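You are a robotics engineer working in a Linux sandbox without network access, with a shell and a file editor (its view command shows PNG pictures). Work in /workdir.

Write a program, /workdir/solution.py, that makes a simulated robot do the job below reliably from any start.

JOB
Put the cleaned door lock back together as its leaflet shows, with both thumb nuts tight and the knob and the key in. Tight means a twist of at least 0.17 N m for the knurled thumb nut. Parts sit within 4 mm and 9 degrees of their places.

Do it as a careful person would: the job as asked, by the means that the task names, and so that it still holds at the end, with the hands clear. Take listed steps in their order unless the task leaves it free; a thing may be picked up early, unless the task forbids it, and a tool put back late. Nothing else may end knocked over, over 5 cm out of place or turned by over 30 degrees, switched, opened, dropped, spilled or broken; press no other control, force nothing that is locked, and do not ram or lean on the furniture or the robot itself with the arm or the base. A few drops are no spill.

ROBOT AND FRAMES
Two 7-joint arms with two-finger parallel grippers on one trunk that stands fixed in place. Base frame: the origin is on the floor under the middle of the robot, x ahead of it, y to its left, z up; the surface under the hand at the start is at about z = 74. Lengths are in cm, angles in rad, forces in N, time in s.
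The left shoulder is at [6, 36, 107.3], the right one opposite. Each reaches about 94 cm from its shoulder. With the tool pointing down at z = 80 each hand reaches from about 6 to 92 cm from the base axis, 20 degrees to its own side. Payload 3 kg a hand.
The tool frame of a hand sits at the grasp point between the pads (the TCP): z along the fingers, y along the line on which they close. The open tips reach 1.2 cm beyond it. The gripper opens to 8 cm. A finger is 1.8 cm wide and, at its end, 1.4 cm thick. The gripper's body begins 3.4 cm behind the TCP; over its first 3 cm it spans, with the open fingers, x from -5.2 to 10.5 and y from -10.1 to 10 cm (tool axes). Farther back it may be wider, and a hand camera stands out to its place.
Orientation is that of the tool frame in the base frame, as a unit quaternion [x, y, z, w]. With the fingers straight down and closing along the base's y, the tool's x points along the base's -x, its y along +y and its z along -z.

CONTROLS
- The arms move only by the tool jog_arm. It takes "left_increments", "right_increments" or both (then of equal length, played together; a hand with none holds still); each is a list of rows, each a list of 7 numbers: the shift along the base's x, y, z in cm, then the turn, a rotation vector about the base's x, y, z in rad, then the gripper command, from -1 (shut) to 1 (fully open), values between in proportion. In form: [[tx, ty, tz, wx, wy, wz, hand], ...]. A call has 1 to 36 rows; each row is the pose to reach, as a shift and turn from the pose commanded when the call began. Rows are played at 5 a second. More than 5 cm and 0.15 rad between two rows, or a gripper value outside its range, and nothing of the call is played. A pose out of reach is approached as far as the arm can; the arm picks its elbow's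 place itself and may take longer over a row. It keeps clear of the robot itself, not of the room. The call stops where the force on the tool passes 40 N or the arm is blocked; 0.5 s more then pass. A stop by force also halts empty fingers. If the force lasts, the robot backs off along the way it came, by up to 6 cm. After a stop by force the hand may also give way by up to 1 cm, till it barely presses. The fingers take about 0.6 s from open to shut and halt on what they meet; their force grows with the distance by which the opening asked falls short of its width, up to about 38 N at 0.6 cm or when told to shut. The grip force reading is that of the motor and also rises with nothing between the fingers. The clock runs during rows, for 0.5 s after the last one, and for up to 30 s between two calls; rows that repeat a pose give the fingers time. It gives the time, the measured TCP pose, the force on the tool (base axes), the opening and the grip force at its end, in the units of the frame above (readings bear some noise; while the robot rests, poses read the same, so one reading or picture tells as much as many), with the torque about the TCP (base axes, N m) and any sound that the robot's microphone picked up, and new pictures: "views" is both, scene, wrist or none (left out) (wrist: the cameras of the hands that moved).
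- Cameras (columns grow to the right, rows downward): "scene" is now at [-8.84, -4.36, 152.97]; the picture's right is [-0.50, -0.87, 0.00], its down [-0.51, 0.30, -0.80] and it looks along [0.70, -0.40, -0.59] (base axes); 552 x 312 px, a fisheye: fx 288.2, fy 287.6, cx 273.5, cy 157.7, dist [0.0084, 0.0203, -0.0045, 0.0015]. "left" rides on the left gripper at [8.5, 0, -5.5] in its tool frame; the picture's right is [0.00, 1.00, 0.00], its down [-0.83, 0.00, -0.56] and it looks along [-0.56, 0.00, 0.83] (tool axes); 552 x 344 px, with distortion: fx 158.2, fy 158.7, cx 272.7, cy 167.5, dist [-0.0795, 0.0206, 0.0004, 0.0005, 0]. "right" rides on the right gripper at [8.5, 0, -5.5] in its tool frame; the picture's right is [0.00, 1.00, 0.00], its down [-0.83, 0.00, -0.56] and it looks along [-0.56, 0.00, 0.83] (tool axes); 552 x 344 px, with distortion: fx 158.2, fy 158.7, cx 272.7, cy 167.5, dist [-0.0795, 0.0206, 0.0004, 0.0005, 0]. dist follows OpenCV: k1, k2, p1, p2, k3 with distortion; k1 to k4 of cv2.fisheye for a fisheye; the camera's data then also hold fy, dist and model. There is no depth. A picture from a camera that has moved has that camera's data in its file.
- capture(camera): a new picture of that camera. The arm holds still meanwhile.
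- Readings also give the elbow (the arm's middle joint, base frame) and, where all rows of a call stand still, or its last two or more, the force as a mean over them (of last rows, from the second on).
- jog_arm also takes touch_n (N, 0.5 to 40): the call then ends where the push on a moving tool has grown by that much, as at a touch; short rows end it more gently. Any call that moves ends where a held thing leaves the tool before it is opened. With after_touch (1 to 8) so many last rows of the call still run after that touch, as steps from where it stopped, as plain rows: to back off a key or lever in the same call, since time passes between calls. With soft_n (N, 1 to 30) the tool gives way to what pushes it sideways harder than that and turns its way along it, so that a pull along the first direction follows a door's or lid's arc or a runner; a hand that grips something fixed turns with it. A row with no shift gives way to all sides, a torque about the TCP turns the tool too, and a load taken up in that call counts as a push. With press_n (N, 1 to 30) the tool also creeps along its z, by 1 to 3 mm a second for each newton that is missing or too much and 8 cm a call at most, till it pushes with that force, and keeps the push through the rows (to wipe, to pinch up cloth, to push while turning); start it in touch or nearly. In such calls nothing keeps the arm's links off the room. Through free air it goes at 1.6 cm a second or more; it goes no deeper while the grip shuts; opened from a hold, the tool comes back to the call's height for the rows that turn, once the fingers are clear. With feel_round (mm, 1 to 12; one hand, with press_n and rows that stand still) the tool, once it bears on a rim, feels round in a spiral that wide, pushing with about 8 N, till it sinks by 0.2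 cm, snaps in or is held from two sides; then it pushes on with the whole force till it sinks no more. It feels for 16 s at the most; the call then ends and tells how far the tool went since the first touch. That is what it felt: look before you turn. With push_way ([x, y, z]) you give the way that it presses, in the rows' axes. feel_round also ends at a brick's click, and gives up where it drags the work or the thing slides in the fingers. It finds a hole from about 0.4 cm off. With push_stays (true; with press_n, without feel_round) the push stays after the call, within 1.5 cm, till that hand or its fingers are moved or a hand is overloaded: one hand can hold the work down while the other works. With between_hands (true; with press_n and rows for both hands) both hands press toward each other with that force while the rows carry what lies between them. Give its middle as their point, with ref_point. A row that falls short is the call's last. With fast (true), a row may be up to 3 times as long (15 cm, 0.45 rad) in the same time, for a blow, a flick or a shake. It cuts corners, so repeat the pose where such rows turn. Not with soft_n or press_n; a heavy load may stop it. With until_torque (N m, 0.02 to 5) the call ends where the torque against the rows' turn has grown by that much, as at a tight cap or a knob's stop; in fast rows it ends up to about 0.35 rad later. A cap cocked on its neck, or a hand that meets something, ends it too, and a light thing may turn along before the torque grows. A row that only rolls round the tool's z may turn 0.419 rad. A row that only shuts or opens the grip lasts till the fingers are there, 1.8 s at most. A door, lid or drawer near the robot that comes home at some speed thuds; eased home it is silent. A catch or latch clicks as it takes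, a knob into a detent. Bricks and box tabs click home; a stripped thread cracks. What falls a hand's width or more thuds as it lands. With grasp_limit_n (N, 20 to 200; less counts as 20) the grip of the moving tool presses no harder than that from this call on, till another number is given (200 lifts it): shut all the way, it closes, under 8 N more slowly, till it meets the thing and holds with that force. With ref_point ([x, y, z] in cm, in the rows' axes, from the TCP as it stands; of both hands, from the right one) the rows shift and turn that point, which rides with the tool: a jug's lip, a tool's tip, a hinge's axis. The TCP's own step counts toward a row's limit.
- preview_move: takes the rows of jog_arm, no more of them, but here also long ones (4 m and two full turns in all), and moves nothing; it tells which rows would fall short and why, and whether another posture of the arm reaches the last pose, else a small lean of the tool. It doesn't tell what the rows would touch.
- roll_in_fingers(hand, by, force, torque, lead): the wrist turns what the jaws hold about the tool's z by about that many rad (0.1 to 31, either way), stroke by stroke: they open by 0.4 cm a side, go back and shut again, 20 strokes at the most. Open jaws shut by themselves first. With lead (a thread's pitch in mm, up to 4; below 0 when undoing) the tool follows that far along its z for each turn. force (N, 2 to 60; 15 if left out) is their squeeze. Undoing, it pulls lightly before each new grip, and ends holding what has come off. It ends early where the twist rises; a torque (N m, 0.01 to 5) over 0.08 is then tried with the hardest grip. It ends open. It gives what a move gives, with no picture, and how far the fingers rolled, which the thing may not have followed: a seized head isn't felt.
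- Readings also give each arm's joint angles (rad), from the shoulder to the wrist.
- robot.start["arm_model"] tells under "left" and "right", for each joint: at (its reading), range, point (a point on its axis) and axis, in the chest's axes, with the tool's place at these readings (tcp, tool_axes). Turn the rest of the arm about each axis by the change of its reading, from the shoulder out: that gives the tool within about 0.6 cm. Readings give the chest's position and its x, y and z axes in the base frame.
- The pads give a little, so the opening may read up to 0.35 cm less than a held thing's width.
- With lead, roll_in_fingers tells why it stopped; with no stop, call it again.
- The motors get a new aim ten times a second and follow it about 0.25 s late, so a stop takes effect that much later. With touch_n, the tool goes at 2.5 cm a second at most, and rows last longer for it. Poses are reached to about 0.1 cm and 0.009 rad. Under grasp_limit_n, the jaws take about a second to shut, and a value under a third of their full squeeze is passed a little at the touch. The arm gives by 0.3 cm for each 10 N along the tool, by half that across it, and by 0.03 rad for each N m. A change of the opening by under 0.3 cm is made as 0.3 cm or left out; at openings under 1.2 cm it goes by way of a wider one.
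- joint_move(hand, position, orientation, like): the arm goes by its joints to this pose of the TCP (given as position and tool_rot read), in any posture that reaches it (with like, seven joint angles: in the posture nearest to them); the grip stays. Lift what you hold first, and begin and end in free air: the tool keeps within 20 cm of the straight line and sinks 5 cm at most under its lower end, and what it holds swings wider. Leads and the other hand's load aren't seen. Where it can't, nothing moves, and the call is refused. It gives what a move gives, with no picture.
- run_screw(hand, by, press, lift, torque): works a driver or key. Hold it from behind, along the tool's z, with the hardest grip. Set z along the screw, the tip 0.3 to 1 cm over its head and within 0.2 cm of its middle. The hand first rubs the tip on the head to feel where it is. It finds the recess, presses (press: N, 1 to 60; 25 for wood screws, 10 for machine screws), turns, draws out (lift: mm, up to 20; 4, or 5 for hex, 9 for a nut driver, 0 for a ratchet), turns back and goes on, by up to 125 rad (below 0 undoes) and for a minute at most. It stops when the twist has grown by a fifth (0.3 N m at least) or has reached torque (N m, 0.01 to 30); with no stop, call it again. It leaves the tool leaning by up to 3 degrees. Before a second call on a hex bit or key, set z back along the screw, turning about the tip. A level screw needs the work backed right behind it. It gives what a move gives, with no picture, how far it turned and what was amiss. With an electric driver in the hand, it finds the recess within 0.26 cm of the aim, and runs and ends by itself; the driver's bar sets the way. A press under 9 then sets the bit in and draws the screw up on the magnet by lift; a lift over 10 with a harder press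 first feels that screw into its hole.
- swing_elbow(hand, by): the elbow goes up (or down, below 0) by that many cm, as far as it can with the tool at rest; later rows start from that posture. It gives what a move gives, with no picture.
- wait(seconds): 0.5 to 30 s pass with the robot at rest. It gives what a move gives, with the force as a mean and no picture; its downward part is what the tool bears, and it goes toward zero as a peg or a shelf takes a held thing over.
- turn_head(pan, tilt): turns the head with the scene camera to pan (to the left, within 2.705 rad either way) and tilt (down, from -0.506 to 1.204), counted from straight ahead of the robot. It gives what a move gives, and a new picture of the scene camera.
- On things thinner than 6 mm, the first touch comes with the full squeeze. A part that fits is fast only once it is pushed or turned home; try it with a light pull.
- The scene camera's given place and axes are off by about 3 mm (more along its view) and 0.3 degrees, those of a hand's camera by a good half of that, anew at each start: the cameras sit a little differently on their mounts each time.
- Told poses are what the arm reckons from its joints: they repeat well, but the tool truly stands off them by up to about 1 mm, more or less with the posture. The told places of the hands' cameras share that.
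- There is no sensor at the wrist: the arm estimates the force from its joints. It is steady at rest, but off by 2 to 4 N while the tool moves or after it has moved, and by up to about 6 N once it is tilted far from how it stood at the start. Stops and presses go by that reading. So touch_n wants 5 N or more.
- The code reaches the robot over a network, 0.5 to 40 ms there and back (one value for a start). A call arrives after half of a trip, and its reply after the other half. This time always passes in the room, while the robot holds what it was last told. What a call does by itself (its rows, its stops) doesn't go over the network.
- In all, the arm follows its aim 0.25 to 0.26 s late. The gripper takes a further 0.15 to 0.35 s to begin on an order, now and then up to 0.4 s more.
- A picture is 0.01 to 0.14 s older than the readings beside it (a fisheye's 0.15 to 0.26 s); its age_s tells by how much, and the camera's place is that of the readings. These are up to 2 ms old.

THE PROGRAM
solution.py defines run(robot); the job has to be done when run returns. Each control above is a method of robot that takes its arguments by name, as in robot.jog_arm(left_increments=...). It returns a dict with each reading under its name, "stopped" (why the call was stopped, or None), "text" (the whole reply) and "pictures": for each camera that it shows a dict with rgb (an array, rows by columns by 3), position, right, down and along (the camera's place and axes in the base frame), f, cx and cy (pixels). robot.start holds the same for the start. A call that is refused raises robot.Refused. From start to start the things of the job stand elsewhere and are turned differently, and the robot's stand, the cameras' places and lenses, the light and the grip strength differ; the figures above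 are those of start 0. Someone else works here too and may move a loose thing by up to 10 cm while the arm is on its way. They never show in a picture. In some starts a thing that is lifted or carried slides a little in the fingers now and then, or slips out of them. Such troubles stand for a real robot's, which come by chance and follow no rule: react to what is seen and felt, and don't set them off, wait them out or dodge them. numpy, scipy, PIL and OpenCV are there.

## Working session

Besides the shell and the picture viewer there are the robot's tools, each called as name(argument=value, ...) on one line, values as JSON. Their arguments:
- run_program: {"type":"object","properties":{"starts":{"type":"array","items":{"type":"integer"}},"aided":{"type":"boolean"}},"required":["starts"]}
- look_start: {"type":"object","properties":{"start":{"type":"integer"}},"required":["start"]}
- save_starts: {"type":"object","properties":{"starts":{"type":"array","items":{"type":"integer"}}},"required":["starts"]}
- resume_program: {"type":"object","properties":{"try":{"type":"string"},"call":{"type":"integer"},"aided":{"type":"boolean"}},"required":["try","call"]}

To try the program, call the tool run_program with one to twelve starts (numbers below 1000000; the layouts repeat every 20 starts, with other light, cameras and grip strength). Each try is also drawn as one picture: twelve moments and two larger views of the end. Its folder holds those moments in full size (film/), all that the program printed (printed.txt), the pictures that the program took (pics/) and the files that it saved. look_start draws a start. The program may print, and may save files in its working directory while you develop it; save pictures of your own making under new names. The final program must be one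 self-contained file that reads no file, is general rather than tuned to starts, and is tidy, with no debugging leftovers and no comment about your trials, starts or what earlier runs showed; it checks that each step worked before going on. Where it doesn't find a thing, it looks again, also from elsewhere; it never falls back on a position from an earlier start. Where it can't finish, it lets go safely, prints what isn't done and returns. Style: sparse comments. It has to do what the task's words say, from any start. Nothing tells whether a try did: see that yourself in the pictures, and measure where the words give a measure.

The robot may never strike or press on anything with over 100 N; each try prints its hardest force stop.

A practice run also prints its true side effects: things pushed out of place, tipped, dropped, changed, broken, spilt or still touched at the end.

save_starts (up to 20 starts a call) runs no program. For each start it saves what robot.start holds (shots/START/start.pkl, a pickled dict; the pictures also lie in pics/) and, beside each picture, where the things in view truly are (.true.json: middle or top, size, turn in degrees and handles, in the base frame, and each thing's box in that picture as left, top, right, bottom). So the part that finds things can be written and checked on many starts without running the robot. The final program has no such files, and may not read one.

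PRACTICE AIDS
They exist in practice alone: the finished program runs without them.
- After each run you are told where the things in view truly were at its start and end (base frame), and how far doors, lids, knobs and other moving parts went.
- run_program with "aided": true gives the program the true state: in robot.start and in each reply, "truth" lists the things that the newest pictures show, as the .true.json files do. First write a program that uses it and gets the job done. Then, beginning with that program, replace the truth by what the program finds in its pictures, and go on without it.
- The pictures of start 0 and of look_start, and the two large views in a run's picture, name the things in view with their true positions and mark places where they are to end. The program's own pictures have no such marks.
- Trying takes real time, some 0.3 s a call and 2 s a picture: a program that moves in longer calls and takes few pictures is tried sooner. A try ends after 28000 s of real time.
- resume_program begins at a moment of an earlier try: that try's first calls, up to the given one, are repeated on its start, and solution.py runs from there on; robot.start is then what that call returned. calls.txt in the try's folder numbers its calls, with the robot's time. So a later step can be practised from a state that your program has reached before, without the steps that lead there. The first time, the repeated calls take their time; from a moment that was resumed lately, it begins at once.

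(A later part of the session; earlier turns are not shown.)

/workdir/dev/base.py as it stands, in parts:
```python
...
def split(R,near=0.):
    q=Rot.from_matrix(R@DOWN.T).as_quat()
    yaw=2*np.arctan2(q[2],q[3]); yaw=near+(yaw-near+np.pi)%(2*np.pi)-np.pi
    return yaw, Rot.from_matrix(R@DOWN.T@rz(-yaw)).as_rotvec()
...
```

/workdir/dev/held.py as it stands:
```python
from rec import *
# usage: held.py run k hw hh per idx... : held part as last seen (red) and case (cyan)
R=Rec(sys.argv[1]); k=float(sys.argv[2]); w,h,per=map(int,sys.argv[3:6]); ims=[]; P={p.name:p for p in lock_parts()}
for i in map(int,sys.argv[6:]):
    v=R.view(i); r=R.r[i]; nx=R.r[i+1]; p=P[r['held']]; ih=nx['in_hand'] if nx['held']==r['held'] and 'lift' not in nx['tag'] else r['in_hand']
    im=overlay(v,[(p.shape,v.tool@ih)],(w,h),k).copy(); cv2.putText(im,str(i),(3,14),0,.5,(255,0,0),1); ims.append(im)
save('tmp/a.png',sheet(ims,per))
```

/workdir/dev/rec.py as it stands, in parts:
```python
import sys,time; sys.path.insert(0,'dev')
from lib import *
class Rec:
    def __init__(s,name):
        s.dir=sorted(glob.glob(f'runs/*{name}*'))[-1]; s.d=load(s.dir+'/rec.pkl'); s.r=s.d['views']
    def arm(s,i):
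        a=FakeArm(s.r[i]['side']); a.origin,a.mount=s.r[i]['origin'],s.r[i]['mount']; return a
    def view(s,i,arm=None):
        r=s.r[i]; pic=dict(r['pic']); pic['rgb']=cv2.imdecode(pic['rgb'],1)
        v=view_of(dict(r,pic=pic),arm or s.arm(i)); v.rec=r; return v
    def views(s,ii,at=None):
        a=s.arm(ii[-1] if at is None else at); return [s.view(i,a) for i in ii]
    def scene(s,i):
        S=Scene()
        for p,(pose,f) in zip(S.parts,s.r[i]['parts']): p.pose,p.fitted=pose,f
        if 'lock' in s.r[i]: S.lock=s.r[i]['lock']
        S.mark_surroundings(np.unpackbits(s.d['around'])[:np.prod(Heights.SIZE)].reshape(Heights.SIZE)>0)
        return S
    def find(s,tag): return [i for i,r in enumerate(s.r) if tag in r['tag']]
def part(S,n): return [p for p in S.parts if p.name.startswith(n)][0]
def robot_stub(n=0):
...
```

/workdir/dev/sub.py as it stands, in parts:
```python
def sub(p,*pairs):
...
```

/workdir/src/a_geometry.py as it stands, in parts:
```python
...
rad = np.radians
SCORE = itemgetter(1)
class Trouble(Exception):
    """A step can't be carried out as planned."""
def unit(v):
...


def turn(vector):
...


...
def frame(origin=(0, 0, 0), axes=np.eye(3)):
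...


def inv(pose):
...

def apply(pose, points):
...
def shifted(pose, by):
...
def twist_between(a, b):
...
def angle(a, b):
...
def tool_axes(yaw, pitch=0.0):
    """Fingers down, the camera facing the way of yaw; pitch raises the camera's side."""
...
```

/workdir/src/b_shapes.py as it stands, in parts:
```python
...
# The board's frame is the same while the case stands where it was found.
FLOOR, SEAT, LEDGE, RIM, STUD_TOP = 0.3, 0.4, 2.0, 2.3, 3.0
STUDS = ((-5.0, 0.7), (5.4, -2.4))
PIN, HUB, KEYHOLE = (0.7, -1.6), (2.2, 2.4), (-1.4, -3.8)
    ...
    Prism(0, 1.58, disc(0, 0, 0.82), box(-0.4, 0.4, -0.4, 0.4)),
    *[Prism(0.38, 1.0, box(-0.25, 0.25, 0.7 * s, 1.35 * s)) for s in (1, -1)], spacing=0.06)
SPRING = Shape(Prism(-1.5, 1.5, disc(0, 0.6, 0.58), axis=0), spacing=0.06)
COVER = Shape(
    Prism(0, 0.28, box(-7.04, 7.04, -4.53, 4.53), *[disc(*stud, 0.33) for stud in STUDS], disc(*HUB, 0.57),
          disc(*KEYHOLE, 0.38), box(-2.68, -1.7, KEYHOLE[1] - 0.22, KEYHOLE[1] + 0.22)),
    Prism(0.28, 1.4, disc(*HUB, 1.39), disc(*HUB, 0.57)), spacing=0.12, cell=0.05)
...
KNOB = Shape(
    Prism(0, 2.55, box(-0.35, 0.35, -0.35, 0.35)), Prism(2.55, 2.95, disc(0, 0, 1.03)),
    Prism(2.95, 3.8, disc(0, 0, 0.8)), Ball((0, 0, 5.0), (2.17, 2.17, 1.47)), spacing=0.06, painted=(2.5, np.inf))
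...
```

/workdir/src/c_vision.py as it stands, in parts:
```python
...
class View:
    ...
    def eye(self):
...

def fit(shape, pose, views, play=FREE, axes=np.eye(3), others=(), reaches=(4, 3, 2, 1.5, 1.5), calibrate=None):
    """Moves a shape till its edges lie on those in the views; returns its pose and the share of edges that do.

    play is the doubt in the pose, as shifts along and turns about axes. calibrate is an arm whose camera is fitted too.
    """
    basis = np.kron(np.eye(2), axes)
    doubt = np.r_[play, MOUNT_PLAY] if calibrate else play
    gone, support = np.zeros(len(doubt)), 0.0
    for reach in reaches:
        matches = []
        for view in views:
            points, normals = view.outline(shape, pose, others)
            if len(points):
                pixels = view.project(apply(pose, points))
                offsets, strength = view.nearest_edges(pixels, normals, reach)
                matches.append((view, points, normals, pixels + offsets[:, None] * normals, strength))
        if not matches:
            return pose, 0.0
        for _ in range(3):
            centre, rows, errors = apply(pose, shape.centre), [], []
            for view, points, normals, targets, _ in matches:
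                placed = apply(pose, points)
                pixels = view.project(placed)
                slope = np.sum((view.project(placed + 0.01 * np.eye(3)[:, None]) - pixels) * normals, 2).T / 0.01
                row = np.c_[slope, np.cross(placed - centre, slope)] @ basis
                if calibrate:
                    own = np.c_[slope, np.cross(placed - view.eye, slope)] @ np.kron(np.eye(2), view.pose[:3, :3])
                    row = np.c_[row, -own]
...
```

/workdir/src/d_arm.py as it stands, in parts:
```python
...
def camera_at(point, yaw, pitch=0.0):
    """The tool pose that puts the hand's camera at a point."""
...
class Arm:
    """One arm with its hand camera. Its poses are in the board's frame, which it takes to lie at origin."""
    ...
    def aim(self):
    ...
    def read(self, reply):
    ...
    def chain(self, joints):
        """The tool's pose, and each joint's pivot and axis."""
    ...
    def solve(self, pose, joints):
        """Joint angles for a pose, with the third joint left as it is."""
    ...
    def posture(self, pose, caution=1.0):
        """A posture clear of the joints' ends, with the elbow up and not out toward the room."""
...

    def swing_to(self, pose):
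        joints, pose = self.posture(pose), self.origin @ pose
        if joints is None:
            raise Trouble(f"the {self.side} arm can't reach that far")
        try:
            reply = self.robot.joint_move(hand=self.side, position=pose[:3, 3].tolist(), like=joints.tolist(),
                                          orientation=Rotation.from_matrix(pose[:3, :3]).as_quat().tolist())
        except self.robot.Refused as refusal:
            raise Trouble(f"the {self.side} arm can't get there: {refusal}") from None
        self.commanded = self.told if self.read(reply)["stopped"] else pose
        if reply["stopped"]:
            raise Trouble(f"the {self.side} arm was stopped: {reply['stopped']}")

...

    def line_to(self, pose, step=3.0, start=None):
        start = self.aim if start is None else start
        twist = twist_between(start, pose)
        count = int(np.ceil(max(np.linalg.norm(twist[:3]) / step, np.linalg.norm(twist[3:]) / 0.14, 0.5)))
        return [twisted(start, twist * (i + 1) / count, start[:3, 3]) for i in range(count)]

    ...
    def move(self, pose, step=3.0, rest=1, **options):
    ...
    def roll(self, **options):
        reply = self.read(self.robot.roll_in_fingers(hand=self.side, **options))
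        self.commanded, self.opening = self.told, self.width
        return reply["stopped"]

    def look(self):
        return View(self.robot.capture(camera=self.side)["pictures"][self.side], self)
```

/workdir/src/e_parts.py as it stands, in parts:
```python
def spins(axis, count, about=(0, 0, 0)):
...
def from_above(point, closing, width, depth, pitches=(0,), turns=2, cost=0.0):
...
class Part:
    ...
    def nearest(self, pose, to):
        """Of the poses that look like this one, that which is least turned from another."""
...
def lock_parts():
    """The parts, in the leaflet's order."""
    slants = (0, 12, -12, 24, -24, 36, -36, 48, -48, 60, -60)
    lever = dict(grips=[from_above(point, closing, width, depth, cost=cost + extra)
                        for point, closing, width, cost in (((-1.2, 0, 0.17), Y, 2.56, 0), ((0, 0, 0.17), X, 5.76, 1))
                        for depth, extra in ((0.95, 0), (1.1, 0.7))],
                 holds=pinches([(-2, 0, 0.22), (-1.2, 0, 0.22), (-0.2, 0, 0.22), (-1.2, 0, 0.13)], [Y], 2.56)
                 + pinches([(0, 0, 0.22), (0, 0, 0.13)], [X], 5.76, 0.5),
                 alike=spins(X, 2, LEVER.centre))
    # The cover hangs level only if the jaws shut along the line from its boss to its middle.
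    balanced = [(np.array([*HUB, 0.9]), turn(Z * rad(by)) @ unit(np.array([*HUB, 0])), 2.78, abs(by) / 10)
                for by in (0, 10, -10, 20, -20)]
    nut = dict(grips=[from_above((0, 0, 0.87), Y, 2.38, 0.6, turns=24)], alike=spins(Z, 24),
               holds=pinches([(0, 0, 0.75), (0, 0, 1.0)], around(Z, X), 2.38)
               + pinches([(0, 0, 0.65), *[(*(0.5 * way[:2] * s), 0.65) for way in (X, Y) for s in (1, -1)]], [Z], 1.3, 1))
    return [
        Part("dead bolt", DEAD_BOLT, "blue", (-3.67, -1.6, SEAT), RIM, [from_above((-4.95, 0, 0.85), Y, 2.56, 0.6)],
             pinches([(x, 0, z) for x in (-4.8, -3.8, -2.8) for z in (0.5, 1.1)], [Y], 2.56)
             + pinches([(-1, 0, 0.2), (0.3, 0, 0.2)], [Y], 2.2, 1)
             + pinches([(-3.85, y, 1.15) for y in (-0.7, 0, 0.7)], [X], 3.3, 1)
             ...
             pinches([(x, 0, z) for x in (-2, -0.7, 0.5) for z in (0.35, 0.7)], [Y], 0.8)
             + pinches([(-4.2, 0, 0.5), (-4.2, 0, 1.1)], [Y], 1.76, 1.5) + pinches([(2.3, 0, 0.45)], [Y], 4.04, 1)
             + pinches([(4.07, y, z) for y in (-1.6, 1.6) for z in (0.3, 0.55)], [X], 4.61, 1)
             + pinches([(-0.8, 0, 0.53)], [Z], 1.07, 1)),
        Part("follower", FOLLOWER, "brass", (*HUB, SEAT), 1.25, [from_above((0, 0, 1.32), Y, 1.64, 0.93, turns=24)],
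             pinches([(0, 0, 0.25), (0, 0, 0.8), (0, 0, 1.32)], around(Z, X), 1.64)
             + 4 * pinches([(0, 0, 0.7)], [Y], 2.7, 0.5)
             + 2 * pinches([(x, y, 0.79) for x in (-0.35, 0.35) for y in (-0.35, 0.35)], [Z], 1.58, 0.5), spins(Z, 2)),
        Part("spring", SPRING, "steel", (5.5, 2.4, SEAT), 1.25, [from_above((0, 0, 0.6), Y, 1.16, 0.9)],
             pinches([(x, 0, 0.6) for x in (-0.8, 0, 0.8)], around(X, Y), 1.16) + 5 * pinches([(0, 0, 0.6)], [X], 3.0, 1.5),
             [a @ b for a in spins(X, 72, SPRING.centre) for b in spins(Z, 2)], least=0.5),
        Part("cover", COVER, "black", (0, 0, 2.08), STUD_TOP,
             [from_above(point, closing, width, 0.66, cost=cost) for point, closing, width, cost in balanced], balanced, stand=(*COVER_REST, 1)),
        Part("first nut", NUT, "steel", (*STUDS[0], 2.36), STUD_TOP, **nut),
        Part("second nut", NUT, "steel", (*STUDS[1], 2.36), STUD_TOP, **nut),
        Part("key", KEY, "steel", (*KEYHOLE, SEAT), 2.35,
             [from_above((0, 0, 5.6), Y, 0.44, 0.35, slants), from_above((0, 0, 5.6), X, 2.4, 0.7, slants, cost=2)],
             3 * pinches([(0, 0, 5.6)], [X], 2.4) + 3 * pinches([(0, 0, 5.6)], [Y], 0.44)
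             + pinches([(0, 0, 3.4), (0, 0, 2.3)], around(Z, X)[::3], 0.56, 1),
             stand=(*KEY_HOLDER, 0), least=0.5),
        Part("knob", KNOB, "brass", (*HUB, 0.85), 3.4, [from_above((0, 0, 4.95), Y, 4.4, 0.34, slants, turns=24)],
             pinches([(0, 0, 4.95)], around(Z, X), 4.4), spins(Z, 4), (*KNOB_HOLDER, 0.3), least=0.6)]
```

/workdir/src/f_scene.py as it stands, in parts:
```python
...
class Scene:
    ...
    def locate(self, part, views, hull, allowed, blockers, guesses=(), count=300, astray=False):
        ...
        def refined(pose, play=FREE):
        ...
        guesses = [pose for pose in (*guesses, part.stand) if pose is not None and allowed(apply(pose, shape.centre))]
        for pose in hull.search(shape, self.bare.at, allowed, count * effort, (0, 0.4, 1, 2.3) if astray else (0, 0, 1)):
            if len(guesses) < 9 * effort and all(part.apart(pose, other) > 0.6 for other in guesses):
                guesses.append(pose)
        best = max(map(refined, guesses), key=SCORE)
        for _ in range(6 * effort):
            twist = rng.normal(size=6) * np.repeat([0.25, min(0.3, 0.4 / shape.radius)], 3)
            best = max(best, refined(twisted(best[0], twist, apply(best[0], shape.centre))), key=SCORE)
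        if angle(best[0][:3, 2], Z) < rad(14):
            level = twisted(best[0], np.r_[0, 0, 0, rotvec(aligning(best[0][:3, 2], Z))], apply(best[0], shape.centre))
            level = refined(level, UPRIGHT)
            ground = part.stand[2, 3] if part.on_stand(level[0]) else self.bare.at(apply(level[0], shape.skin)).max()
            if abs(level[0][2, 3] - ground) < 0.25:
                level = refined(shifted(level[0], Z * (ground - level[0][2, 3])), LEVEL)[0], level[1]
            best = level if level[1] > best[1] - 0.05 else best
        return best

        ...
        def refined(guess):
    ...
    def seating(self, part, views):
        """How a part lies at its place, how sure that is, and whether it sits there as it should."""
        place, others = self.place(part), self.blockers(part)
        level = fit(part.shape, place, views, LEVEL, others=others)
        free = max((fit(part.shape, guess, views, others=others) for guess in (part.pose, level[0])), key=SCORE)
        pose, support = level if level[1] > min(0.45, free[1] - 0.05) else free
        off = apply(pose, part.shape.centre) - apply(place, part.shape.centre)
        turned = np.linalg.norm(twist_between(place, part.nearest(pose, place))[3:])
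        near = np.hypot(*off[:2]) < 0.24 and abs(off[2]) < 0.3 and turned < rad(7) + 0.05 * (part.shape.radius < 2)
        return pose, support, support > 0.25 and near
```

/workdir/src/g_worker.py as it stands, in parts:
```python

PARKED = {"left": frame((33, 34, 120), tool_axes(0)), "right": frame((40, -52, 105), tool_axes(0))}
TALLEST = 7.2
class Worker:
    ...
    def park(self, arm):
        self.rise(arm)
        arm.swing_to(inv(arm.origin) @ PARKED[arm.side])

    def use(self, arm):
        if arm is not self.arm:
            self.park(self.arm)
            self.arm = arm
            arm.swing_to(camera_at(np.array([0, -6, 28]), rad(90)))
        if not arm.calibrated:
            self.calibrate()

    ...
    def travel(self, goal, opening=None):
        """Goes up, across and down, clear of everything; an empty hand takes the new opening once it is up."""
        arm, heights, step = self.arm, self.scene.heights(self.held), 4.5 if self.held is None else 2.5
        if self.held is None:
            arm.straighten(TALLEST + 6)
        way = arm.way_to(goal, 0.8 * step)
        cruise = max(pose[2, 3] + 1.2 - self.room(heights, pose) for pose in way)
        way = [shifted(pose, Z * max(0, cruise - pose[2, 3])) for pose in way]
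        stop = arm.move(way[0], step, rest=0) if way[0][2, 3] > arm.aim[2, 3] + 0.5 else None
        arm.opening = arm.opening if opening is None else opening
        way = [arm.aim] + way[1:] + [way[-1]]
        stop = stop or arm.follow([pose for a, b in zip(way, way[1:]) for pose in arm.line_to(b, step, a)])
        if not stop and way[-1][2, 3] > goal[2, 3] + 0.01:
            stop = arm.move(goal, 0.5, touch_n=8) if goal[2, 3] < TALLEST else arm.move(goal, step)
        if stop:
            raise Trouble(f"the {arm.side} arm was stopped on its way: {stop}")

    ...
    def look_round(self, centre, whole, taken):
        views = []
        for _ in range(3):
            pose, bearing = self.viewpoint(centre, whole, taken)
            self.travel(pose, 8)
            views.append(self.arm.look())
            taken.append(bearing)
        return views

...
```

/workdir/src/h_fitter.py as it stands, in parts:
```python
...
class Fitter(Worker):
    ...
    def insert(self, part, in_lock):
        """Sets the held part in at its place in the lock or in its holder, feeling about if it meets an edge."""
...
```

```bash
cd /workdir && sed -i 's/^for a in \[.*/for a in [(.38,.9,.25,1.4),(.4,.9,.28,1.35),(.38,.9,.28,1.4),(.35,.88,.25,1.38),(.4,.9,.25,1.44)]: score(*a)/' tmp/t.py && python tmp/t.py; cat > tmp/t2.py <<'E'
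import sys; sys.path.insert(0,'dev')
from rec import *
a=Arm(robot_stub(0),'left'); a.origin=np.eye(4)
def path(p,q,j0=None):
    j0=a.posture(p) if j0 is None else j0; j1=a.posture(q)
    E=np.array([a.chain(j0+s*(j1-j0))[1][3] for s in np.linspace(0,1,11)]); T=np.array([a.chain(j0+s*(j1-j0))[0][:3,3] for s in np.linspace(0,1,11)])
    print(j0.round(1),j1.round(1),'elbow ymax %.1f'%E[:,1].max(),'tcp ymax %.1f'%T[:,1].max())
P=PARKED['left']
for via in ((48,33,112),(48,30,110),(46,30,112)):
    V=frame(via,tool_axes(0)); path(V,P)
    for p in (camera_at(np.array([42,-6.5,103.]),0),frame((42,-20,95),tool_axes(0)),frame((55,22,95),tool_axes(0))):
        j=a.posture(p); path(p,V); path(p,V,a.solve(p,j+[.4,0,-.6,0,0,0,0])); 
p=frame((55,22,95),tool_axes(0)); path(p,P); path(frame((42,-20,95),tool_axes(0)),P);path(camera_at(np.array([42,-6.5,103.]),0),P)
E
python tmp/t2.py
```

```text
0.38 0.9 0.25 1.4 0.592 [0.07 0.12 0.13 0.06 0.11 0.06 0.07 0.09 0.07]
0.4 0.9 0.28 1.35 0.605 [0.09 0.12 0.12 0.08 0.09 0.07 0.08 0.09 0.06]
0.38 0.9 0.28 1.4 0.583 [0.07 0.11 0.12 0.06 0.11 0.04 0.08 0.07 0.05]
0.35 0.88 0.25 1.38 0.599 [0.09 0.12 0.12 0.06 0.11 0.08 0.08 0.09 0.09]
0.4 0.9 0.25 1.44 0.570 [0.05 0.11 0.12 0.04 0.09 0.05 0.05 0.07 0.05]
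[ 0.1 -0.4  0.   2.4  0.   1.2  0.1] [ 0.1 -0.9  0.   2.5  0.   1.6  0.1] elbow ymax 37.5 tcp ymax 34.0
[0.8 0.3 0.  1.9 0.  0.9 0.8] [ 0.1 -0.4  0.   2.4  0.   1.2  0.1] elbow ymax 36.4 tcp ymax 33.0
[ 1.3  0.4 -0.6  1.9  0.2  0.9  0.6] [ 0.1 -0.4  0.   2.4  0.   1.2  0.1] elbow ymax 37.0 tcp ymax 33.0
[1.  0.5 0.  1.7 0.  0.9 1. ] [ 0.1 -0.4  0.   2.4  0.   1.2  0.1] elbow ymax 36.4 tcp ymax 33.0
[ 1.5  0.6 -0.6  1.7  0.4  1.   0.8] [ 0.1 -0.4  0.   2.4  0.   1.2  0.1] elbow ymax 37.0 tcp ymax 33.0
[0.3 0.1 0.  2.3 0.  0.7 0.3] [ 0.1 -0.4  0.   2.4  0.   1.2  0.1] elbow ymax 36.4 tcp ymax 33.0
[ 0.9  0.1 -0.6  2.3  0.1  0.7  0.2] [ 0.1 -0.4  0.   2.4  0.   1.2  0.1] elbow ymax 37.6 tcp ymax 33.0
[ 0.1 -0.4  0.   2.4  0.   1.1  0.1] [ 0.1 -0.9  0.   2.5  0.   1.6  0.1] elbow ymax 37.5 tcp ymax 34.0
[0.8 0.3 0.  1.9 0.  0.9 0.8] [ 0.1 -0.4  0.   2.4  0.   1.1  0.1] elbow ymax 36.7 tcp ymax 30.0
[ 1.3  0.4 -0.6  1.9  0.2  0.9  0.6] [ 0.1 -0.4  0.   2.4  0.   1.1  0.1] elbow ymax 37.0 tcp ymax 30.0
[1.  0.5 0.  1.7 0.  0.9 1. ] [ 0.1 -0.4  0.   2.4  0.   1.1  0.1] elbow ymax 36.7 tcp ymax 30.0
[ 1.5  0.6 -0.6  1.7  0.4  1.   0.8] [ 0.1 -0.4  0.   2.4  0.   1.1  0.1] elbow ymax 36.9 tcp ymax 30.0
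[0.3 0.1 0.  2.3 0.  0.7 0.3] [ 0.1 -0.4  0.   2.4  0.   1.1  0.1] elbow ymax 36.7 tcp ymax 30.0
[ 0.9  0.1 -0.6  2.3  0.1  0.7  0.2] [ 0.1 -0.4  0.   2.4  0.   1.1  0.1] elbow ymax 37.4 tcp ymax 30.0
[ 0.1 -0.5  0.   2.4  0.   1.2  0.1] [ 0.1 -0.9  0.   2.5  0.   1.6  0.1] elbow ymax 37.6 tcp ymax 34.0
[0.8 0.3 0.  1.9 0.  0.9 0.8] [ 0.1 -0.5  0.   2.4  0.   1.2  0.1] elbow ymax 37.1 tcp ymax 30.0
[ 1.3  0.4 -0.6  1.9  0.2  0.9  0.6] [ 0.1 -0.5  0.   2.4  0.   1.2  0.1] elbow ymax 37.6 tcp ymax 30.0
[1.  0.5 0.  1.7 0.  0.9 1. ] [ 0.1 -0.5  0.   2.4  0.   1.2  0.1] elbow ymax 37.1 tcp ymax 30.0
[ 1.5  0.6 -0.6  1.7  0.4  1.   0.8] [ 0.1 -0.5  0.   2.4  0.   1.2  0.1] elbow ymax 37.5 tcp ymax 30.0
[0.3 0.1 0.  2.3 0.  0.7 0.3] [ 0.1 -0.5  0.   2.4  0.   1.2  0.1] elbow ymax 37.1 tcp ymax 30.0
[ 0.9  0.1 -0.6  2.3  0.1  0.7  0.2] [ 0.1 -0.5  0.   2.4  0.   1.2  0.1] elbow ymax 38.1 tcp ymax 30.0
[0.3 0.1 0.  2.3 0.  0.7 0.3] [ 0.1 -0.9  0.   2.5  0.   1.6  0.1] elbow ymax 37.7 tcp ymax 34.0
[1.  0.5 0.  1.7 0.  0.9 1. ] [ 0.1 -0.9  0.   2.5  0.   1.6  0.1] elbow ymax 39.2 tcp ymax 34.0
[0.8 0.3 0.  1.9 0.  0.9 0.8] [ 0.1 -0.9  0.   2.5  0.   1.6  0.1] elbow ymax 38.8 tcp ymax 34.0
```

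```bash
cd /workdir && sed -i 's/Prism(0.38, 1.0, box(-0.25, 0.25, 0.7/Prism(0.38, 0.92, box(-0.25, 0.25, 0.7/' src/b_shapes.py && grep -E "next_move.*knob|grip knob|check_hold|insert" runs/015_start51/log.txt | awk -F'[][ ]' '$2>540' | awk '/next_move|grip|insert/{print; n=0; next} n++<2' | cut -c1-120 | head -50; grep -E "next_move.*(knob|key)|grip k|check_hold|insert|step" runs/015_start57/log.txt | awk -F'[][ ]' '$2>520' | awk '/next_move|grip|insert/{print; n=0; next} n++<4' | cut -c1-110 | head -60
```

```text
[546 1174s] grip knob v132 0.53 w 4.26/4.4 F 44.7 hold [.03 0 .02] 
[548 1176s] check_hold v133 0.37/0.40 [.01 .01 0](-1 0 0) 
[553 1185s] check_hold v134 0.47/0.46 [-.03 .02 0](-2 1 0) 
[561 1199s] insert knob short 0.04 camera yaw 181 
[594 1244s] next_move right knob cost 0.3 open 6.2 lean 10 -> lock 
[601 1267s] grip knob v145 0.44 w 4.25/4.4 F 44.8 hold [0 0 .04] 
[603 1269s] check_hold v146 0.25/0.32 [-.04 -.01 0](1 -1 0) 
[608 1279s] check_hold v147 0.28/0.31 [-.03 -.01 0](1 1 0) 
[730 1415s] insert TROUBLE the knob doesn't go in
[735 1420s] check_hold v169 0.30/0.34 [-.03 -.01 0](3 0 0) 
[737 1421s] check_hold v170 0.17/0.30 [-.03 0 0](2 0 0) 
[777 1467s] insert TROUBLE the knob doesn't go in
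[790 1487s] next_move right knob cost 3.7 open 6.2 lean 33 -> lock 
[797 1502s] grip knob v180 0.30 w 4.21/4.4 F 45.0 hold [0 0 .04] 
[799 1503s] check_hold v181 0.27/0.31 [-.02 .01 0](0 0 0) 
[804 1513s] check_hold v182 0.28/0.26 [-.01 .01 0](1 0 -1) 
[939 1652s] insert TROUBLE the knob doesn't go in
[944 1657s] check_hold v204 0.35/0.35 [-.03 .01 0](0 -1 0) 
[946 1659s] check_hold v205 0.31/0.29 [.02 0 0](-1 -1 2) 
[990 1710s] insert TROUBLE the knob doesn't go in
[1014 1760s] next_move right knob cost 4.6 open 6.2 lean 13 -> lock 
[1020 1773s] grip knob v215 0.68 w 4.20/4.4 F 44.6 hold [-.04 0 .02] 
[1022 1775s] check_hold v216 0.79/0.45 [-.01 .01 0](1 3 4) 
[1027 1784s] check_hold v217 0.67/0.69 [.03 0 0](0 2 -2) 
[1161 1908s] insert TROUBLE the knob doesn't go in
[1166 1913s] check_hold v239 0.79/0.86 [-.05 0 0](0 0 -1) 
[1168 1915s] check_hold v240 0.81/0.69 [-.05 0 0](-1 1 -2) 
[1213 1958s] insert TROUBLE the knob doesn't go in
[1228 1985s] next_move right knob cost 3.8 open 6.2 lean 36 -> lock 
[1235 2003s] grip knob v250 0.46 w 4.24/4.4 F 44.9 hold [.03 0 -.02] 
[1237 2004s] check_hold v251 0.51/0.53 [.01 0 0](0 1 0) 
[1242 2015s] check_hold v252 0.29/0.32 [.04 .01 0](0 0 2) 
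[1250 2029s] insert knob short 0.19 camera yaw 93 
[531 1090s] check_hold v141 0.27/0.28 [0 -.01 0](0 0 0) 
[535 1100s] check_hold v142 0.51/0.60 [.05 0 0](0 0 0) 
[537 1102s] check_hold v143 0.36/0.48 [.05 .01 0](0 0 0) 
[540 1106s] step touch 0.20 F [1.30 .50 -.40] 
[540 1106s] insert second nut short 0.57 camera yaw 182 
[583 1304s] next_move right key cost 0.0 open 2.2 lean 0 -> lock 
[589 1316s] grip key v150 0.48 w 0.51/0.44 F 41.0 hold [.01 0 0] 
[591 1319s] check_hold v151 0.45/0.57 [-.01 .01 0](-1 0 0) 
[595 1324s] check_hold v152 0.29/0.42 [.45 0 -.04](0 11 0) SLID 
[597 1326s] check_hold v153 0.38/0.38 [.01 -.01 0](1 0 0) 
[602 1332s] step touch 2.04 F [1.30 .80 .10] 
[639 1371s] insert TROUBLE the key doesn't go in
[644 1378s] check_hold v160 0.27/0.39 [-.01 0 0](0 0 0) 
[646 1379s] check_hold v161 0.25/0.37 [-.01 0 0](0 0 1) 
[652 1389s] step touch 1.87 F [1.40 1.50 1.90] 
[654 1391s] check_hold v162 0.34/0.36 [-.01 .01 0](0 0 1) 
[674 1422s] insert TROUBLE the key has slid in the fingers
[678 1434s] step touch 0.48 F [1.30 0 .80] 
[688 1446s] next_move right key cost 0.0 open 2.2 lean 0 -> lock 
[694 1456s] grip key v169 0.42 w 0.51/0.44 F 40.8 hold [-.04 0 .05] 
[696 1458s] check_hold v170 0.28/0.38 [0 -.02 0](0 0 2) 
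[700 1464s] check_hold v171 0.29/0.39 [.02 -.01 0](0 0 -1) 
[702 1466s] check_hold v172 0.22/0.29 [.02 0 0](0 0 0) 
[707 1472s] step touch 2.00 F [.10 .30 1.30] 
[746 1517s] insert key short -0.03 camera yaw 182 
[768 1544s] next_move right knob cost 0.0 open 6.2 lean 1 -> lock 
[774 1557s] grip knob v185 0.36 w 4.21/4.4 F 41.0 hold [.08 0 0] 
[776 1559s] check_hold v186 0.36/0.34 [0 -.01 0](-2 0 0) 
[781 1569s] check_hold v187 0.42/0.42 [.05 .01 0](1 1 0) 
[783 1571s] check_hold v188 0.43/0.42 [.04 0 0](1 1 0) 
[786 1578s] step touch 1.28 F [-.10 .20 2.00] 
[933 1783s] insert TROUBLE the knob doesn't go in
[938 1788s] check_hold v209 0.45/0.45 [.01 0 0](1 0 -1) 
[940 1789s] check_hold v210 0.36/0.46 [-.02 0 0](1 -2 -10) SLID 
[945 1796s] step touch 2.72 F [.60 1.10 -1.30] 
[947 1798s] check_hold v211 0.40/0.48 [.01 0 0](1 -1 -1) 
[953 1810s] insert knob short 0.15 camera yaw 170 
[964 1822s] next_move right knob cost 0.0 open 6.2 lean 0 -> lock 
[971 1835s] grip knob v215 0.61 w 4.27/4.4 F 40.3 hold [-.01 0 .03] 
[973 1838s] check_hold v216 0.49/0.46 [.01 .01 0](-1 1 0) 
[977 1842s] check_hold v217 0.47/0.51 [-.04 .01 0](0 2 0) 
[979 1843s] check_hold v218 0.45/0.46 [.01 .01 0](-1 0 0) 
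[985 1856s] step down 0.08 F [0 .10 1.40] 
[985 1856s] insert knob short -0.04 camera yaw 187 
```

```bash
cd /workdir && python dev/held.py 015_start51 3 44 46 5 134 147 181 182 217 && cp tmp/a.png tmp/a1.png && python dev/held.py 015_start57 3 44 46 5 151 152 171 187 217 && python -c "
import cv2,numpy as np
cv2.imwrite('tmp/a.png',np.vstack([cv2.imread('tmp/a1.png'),cv2.imread('tmp/a.png')]))"
```

```text
(no output)
```

View /workdir/tmp/a.png

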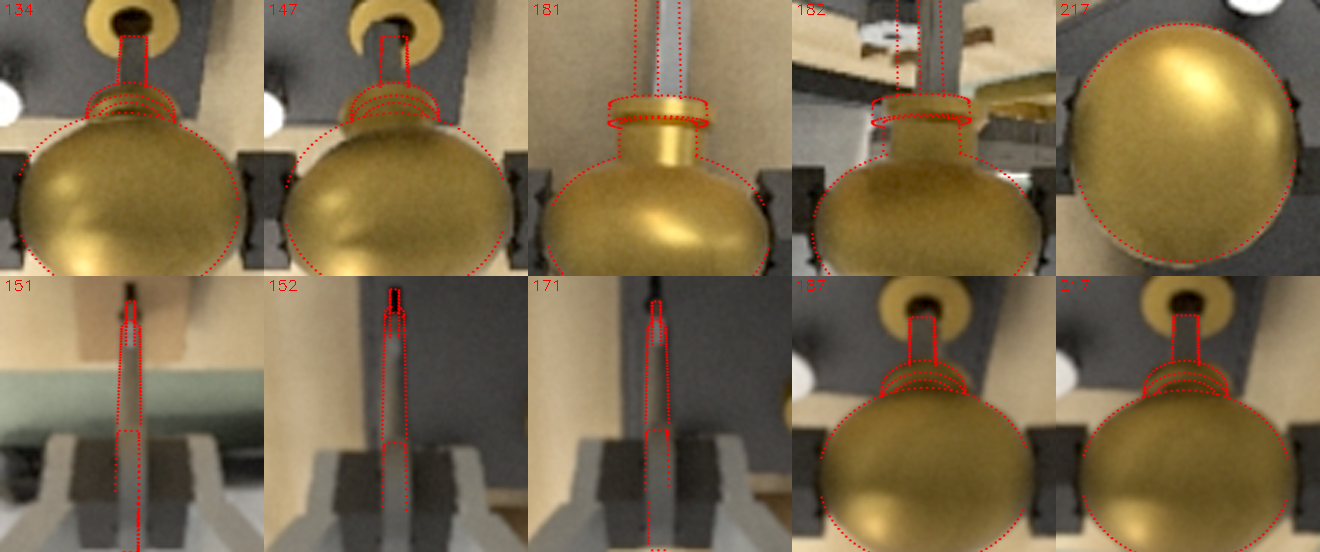

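```bash
cd /workdir && cp -r src src_015 && cat > tmp/e.py <<'E'
import sys; sys.path.insert(0,'dev')
from sub import sub
sub('b_shapes.py','FLOOR, SEAT, LEDGE, RIM, STUD_TOP','FLOOR, SEAT, LEDGE, RIM, STUD_TOP')
sub('c_vision.py','reaches=(4, 3, 2, 1.5, 1.5), calibrate=None):','reaches=(4, 3, 2, 1.5, 1.5), about=None, calibrate=None):',
'''play is the doubt in the pose, as shifts along and turns about axes. calibrate is an arm whose camera is fitted too.
''','''play is the doubt in the pose, as shifts along and turns about axes through the shape's point about.
    calibrate is an arm whose camera is fitted too.
''','centre, rows, errors = apply(pose, shape.centre), [], []','centre, rows, errors = apply(pose, shape.centre if about is None else about), [], []')
s=open('src/d_arm.py').read()
a=s.index('    def swing_to(');b=s.index('    def line_to(')
s=s[:a]+'''    def order(self, control, **arguments):
        try:
            return getattr(self.robot, control)(**arguments)
        except self.robot.Refused as refusal:
            raise Trouble(f"the {self.side} arm refuses: {refusal}") from None

    def swing_to(self, pose):
        joints, pose = self.posture(pose, 0), self.origin @ pose
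        if joints is None:
            raise Trouble(f"the {self.side} arm can't reach that far")
        reply = self.read(self.order("joint_move", hand=self.side, position=pose[:3, 3].tolist(), like=joints.tolist(),
                                     orientation=Rotation.from_matrix(pose[:3, :3]).as_quat().tolist()))
        self.commanded = self.told if reply["stopped"] else pose
        if reply["stopped"]:
            raise Trouble(f"the {self.side} arm was stopped: {reply['stopped']}")

    def straighten(self, clear):
        """Takes out, above a height, the twist that the upper arm has gathered. A folded arm bears less of it."""
        for height in (clear + 6, clear + 3, clear + 1.3):
            raised = shifted(self.aim, Z * max(0, height - self.aim[2, 3]))
            joints = self.posture(raised, 0)
            if joints is not None:
                twisted_too_far = abs(joints[2] - self.joints[2]) > (0.3 if joints[3] > 2.8 else 0.8)
                if twisted_too_far and not self.move(raised, 4.5, rest=0):
                    self.swing_to(raised)
                return

    def off(self, pose):
        """How far the tool is from a pose, a tenth of a radian counting as a centimetre."""
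        return np.linalg.norm(twist_between(self.pose, pose) * np.repeat([1, 10], 3))

    def follow(self, poses, **options):
        """Goes through the poses, a fifth of a second each; tells why it stopped on the way, if it did."""
        while poses:
            bridge = self.line_to(poses[0], 4.6)[:-1]
            way = (bridge + poses)[:24]
            rows = [[*twist_between(self.commanded, self.origin @ pose).tolist(), self.opening / 4 - 1] for pose in way]
            reply = self.read(self.order("jog_arm", **{f"{self.side}_increments": rows}, **options))
            short, done = "out of reach" in reply["text"], len(way)
            self.commanded = self.told if reply["stopped"] or short else self.origin @ way[-1]
            if short:
                done -= np.argmin([self.off(pose) for pose in way[::-1]])
            if reply["stopped"] or self.off(way[done - 1]) > 2.8:
                return (reply["stopped"] or "out of reach").split(";")[0]
            poses = poses[max(1, done - len(bridge)):]
        return None

'''+s[b:]
open('src/d_arm.py','w').write(s)
sub('d_arm.py','''        for _ in range(3):
            error = twist_between(self.pose, pose)
''','''        for _ in range(3):
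            if self.off(pose) > 0.8:
                raise Trouble(f"the {self.side} hand doesn't get to its place")
            error = twist_between(self.pose, pose)
''','self.read(self.robot.roll_in_fingers(hand=self.side, **options))','self.read(self.order("roll_in_fingers", hand=self.side, **options))',
'self.robot.capture(camera=self.side)','self.order("capture", camera=self.side)')
sub('g_worker.py','''PARKED = {"left": frame((33, 34, 120), tool_axes(0)), "right": frame((40, -52, 105), tool_axes(0))}''',
'''# The ways to where the hands wait, in the base frame. The left one's keeps its elbow off the wall.
PARKING = {"left": [(48, 33, 112), (33, 34, 120)], "right": [(40, -52, 105)]}''',
'''        arm.swing_to(inv(arm.origin) @ PARKED[arm.side])
''','''        for spot in PARKING[arm.side]:
            arm.swing_to(inv(arm.origin) @ frame(spot, tool_axes(0)))
''','''            self.arm = arm
            arm.swing_to(''','''            self.arm = arm
            for spot in PARKING[arm.side][-2::-1]:
                arm.swing_to(inv(arm.origin) @ frame(spot, tool_axes(0)))
            arm.swing_to(''','arm.straighten(TALLEST + 6)','arm.straighten(TALLEST)')
sub('e_parts.py','''    # The cover hangs level only if the jaws shut along the line from its boss to its middle.
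    balanced = [(np.array([*HUB, 0.9]), turn(Z * rad(by)) @ unit(np.array([*HUB, 0])), 2.78, abs(by) / 10)
''','''    # The cover hangs level only if the jaws shut about along the line from its boss to its middle.
    balanced = [(np.array([*HUB, 0.9]), turn(Z * rad(45 + by)) @ X, 2.78, abs(by) / 10)
''','[from_above((0, 0, 0.6), Y, 1.16, 0.9)],','[from_above((-0.3, 0, 0.6), Y, 1.16, 0.9)],',
'''[from_above((0, 0, 4.95), Y, 4.4, 0.34, slants, turns=24)],''','''[from_above((0, 0, 4.95), Y, 4.4, 0.34, [slant], 24, cost=2.5 * (slant > 12)) for slant in slants],''',
'''    slants = (0, 12,''','''    # At the higher slants the knob's ball hides its spindle from the hand's camera.
    slants = (0, 12,''')
sub('f_scene.py','''        if angle(best[0][:3, 2], Z) < rad(14):''','''        for flip in (spins(axis, 2, shape.centre)[1] for axis in (X, Y)):
            best = max(best, refined(best[0] @ flip), key=SCORE)
        if angle(best[0][:3, 2], Z) < rad(14):''','''        off = apply(pose, part.shape.centre) - apply(place, part.shape.centre)
        turned = np.linalg.norm(twist_between(place, part.nearest(pose, place))[3:])
        near = np.hypot(*off[:2]) < 0.24 and abs(off[2]) < 0.3 and turned < rad(7) + 0.05 * (part.shape.radius < 2)
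        return pose, support, support > 0.25 and near
''','''        return pose, support, support > 0.25 and self.sits(part, pose)

    def sits(self, part, pose):
        """Whether a pose is near enough to the part's place. The knob's heading doesn't show once it is in."""
        place, shape = self.place(part), part.shape
        off = apply(pose, shape.centre) - apply(place, shape.centre)
        turned = np.linalg.norm(twist_between(place, part.nearest(pose, place))[3:5 if shape is KNOB else 6])
        height, limit = (0.13, rad(2.5)) if shape is COVER else (0.3, rad(10 if shape.radius < 2.3 else 7))
        return np.hypot(*off[:2]) < 0.26 and abs(off[2]) < height and turned < limit
''')
E
python tmp/e.py && python - <<'E'
import sys; sys.path.insert(0,'/workdir/dev')
from lib import *
for p in lock_parts(): print(p.name,round(p.shape.radius,2),len(p.grips))
E
grep -h -E "verify v[0-9]+ (cov|spr|key|kno|fir|sec)" runs/015_start*/log.txt | cut -d' ' -f5-22 | cut -c1-110 | sort
```

```text
dead bolt 5.69 2
brass lever 3.16 8
copper lever 3.16 8
latch 6.75 2
follower 1.77 24
spring 1.71 2
cover 8.4 10
first nut 1.8 24
second nut 1.8 24
key 3.62 44
knob 4.46 264
cov ok 0.29/0.33[.02 -.02 0](0 0 0) true-est [ 0.13 -0.02  0.03] yaw 2 tilt 0 lock
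cov ok 0.34/0.46[-.02 -.02 .17](-3 0 0) true-est [ 0.    0.04 -0.06] yaw 2 tilt
cov ok 0.38/0.49[-.03 -.01 .17](0 2 1) true-est [ 0.06  0.15 -0.01] yaw 1 tilt 1 lock
cov ok 0.39/0.51[0 -.01 .19](-2 0 1) true-est [-0.09 -0.01 -0.05] yaw 1 tilt 2 lock 0.58 [.09
cov ok 0.53/0.54[.01 .01 0](0 0 0) true-est [-0.11 -0.03  0.07] yaw 2 tilt 0 lock 0.52
fir ok 0.47/0.55[-.03 .01 0](0 0 -5) true-est [ 0.08 -0.05 -0.  ] yaw -175 tilt 0
fir ok 0.49/0.56[-.04 .02 0](0 0 1) true-est [0.09 0.14 0.03] yaw 152 tilt 0 lock 0.57 [.04
fir ok 0.49/0.64[.02 -.02 0](0 0 3) true-est [-0.15  0.03  0.21] yaw 65 tilt 0 lock
fir ok 0.52/0.58[-.02 -.02 0](0 0 -7) true-est [ 0.06  0.05 -0.02] yaw 156 tilt 0 lock
fir ok 0.64/0.66[-.04 0 0](0 0 -2) true-est [-0.14 -0.09  0.04] yaw -115 tilt 0 lock 0.54
key ok 0.43/0.46[.02 -.03 0](0 0 0) true-est [0.09 0.03 0.01] yaw 2 tilt 0 lock 0.38 [.53
key ok 0.45/0.50[.01 -.11 -.02](-1 -1 0) true-est [0.03 0.13 0.06] yaw -2 tilt 0 lock 0.52 [.28
key ok 0.46/0.48[.03 .05 0](0 0 0) true-est [-0.1  -0.01  0.05] yaw 1 tilt 0 lock
key ok 0.46/0.50[-.05 .02 0](0 0 0) true-est [-0.02 -0.06  0.02] yaw 0 tilt 0 lock 0.55
kno BAD 0.29/0.56[-.02 -.03 .05](-2 0 -17) true-est [-0.06  0.03 -0.08] yaw -180 tilt 0 lock 0.49
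kno BAD 0.37/0.51[-.07 .13 .13](-2 2 -20) true-est [-0.09 -0.03 -0.1 ] yaw 90 tilt 2 lock 0.57
kno ok 0.40/0.54[-.06 .10 .12](1 2 -4) true-est [-0.07 -0.09 -0.16] yaw 86 tilt 0 lock 0.51 [.66
kno ok 0.41/0.51[-.12 -.13 .06](-3 3 4) true-est [ 0.18  0.05 -0.13] yaw 7 tilt 0 lock
kno ok 0.41/0.58[-.11 -.03 .06](-4 2 -1) true-est [-0.06 -0.02 -0.02] yaw -96 tilt 2 lock 0.59 [.45
kno ok 0.57/0.59[0 -.03 0](0 0 2) true-est [-0.04  0.17 -0.05] yaw -96 tilt 0 lock 0.50
sec ok 0.26/0.61[.01 .03 .25](4 -1 5) true-est [-0.08 -0.    0.06] yaw 56 tilt 0
sec ok 0.39/0.47[.06 .03 .01](5 0 -7) true-est [ 0.01 -0.09 -0.01] yaw -97 tilt 0 lock 0.44
sec ok 0.44/0.48[0 -.04 0](0 0 6) true-est [0.05 0.2  0.03] yaw 15 tilt 0 lock 0.46
sec ok 0.59/0.63[-.01 -.01 0](0 0 -4) true-est [-0.11 -0.02  0.04] yaw -25 tilt 0 lock 0.57
spr ok 0.35/0.39[-.10 .11 0](0 0 -1) true-est [ 0.1  -0.15  0.01] yaw 2 tilt 0
spr ok 0.44/0.45[-.03 .09 0](0 0 -3) true-est [-0.15  0.12  0.04] yaw -180 tilt 22 lock
spr ok 0.49/0.50[.04 .07 0](0 0 -2) true-est [ 0.09 -0.01 -0.01] yaw 1 tilt 0 lock 0.43
spr ok 0.51/0.54[-.02 .02 0](0 0 0) true-est [-0.13  0.01  0.02] yaw -1 tilt 68 lock
spr ok 0.54/0.56[.05 .13 0](0 0 0) true-est [-0.1  -0.01  0.05] yaw -180 tilt 0 lock
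```

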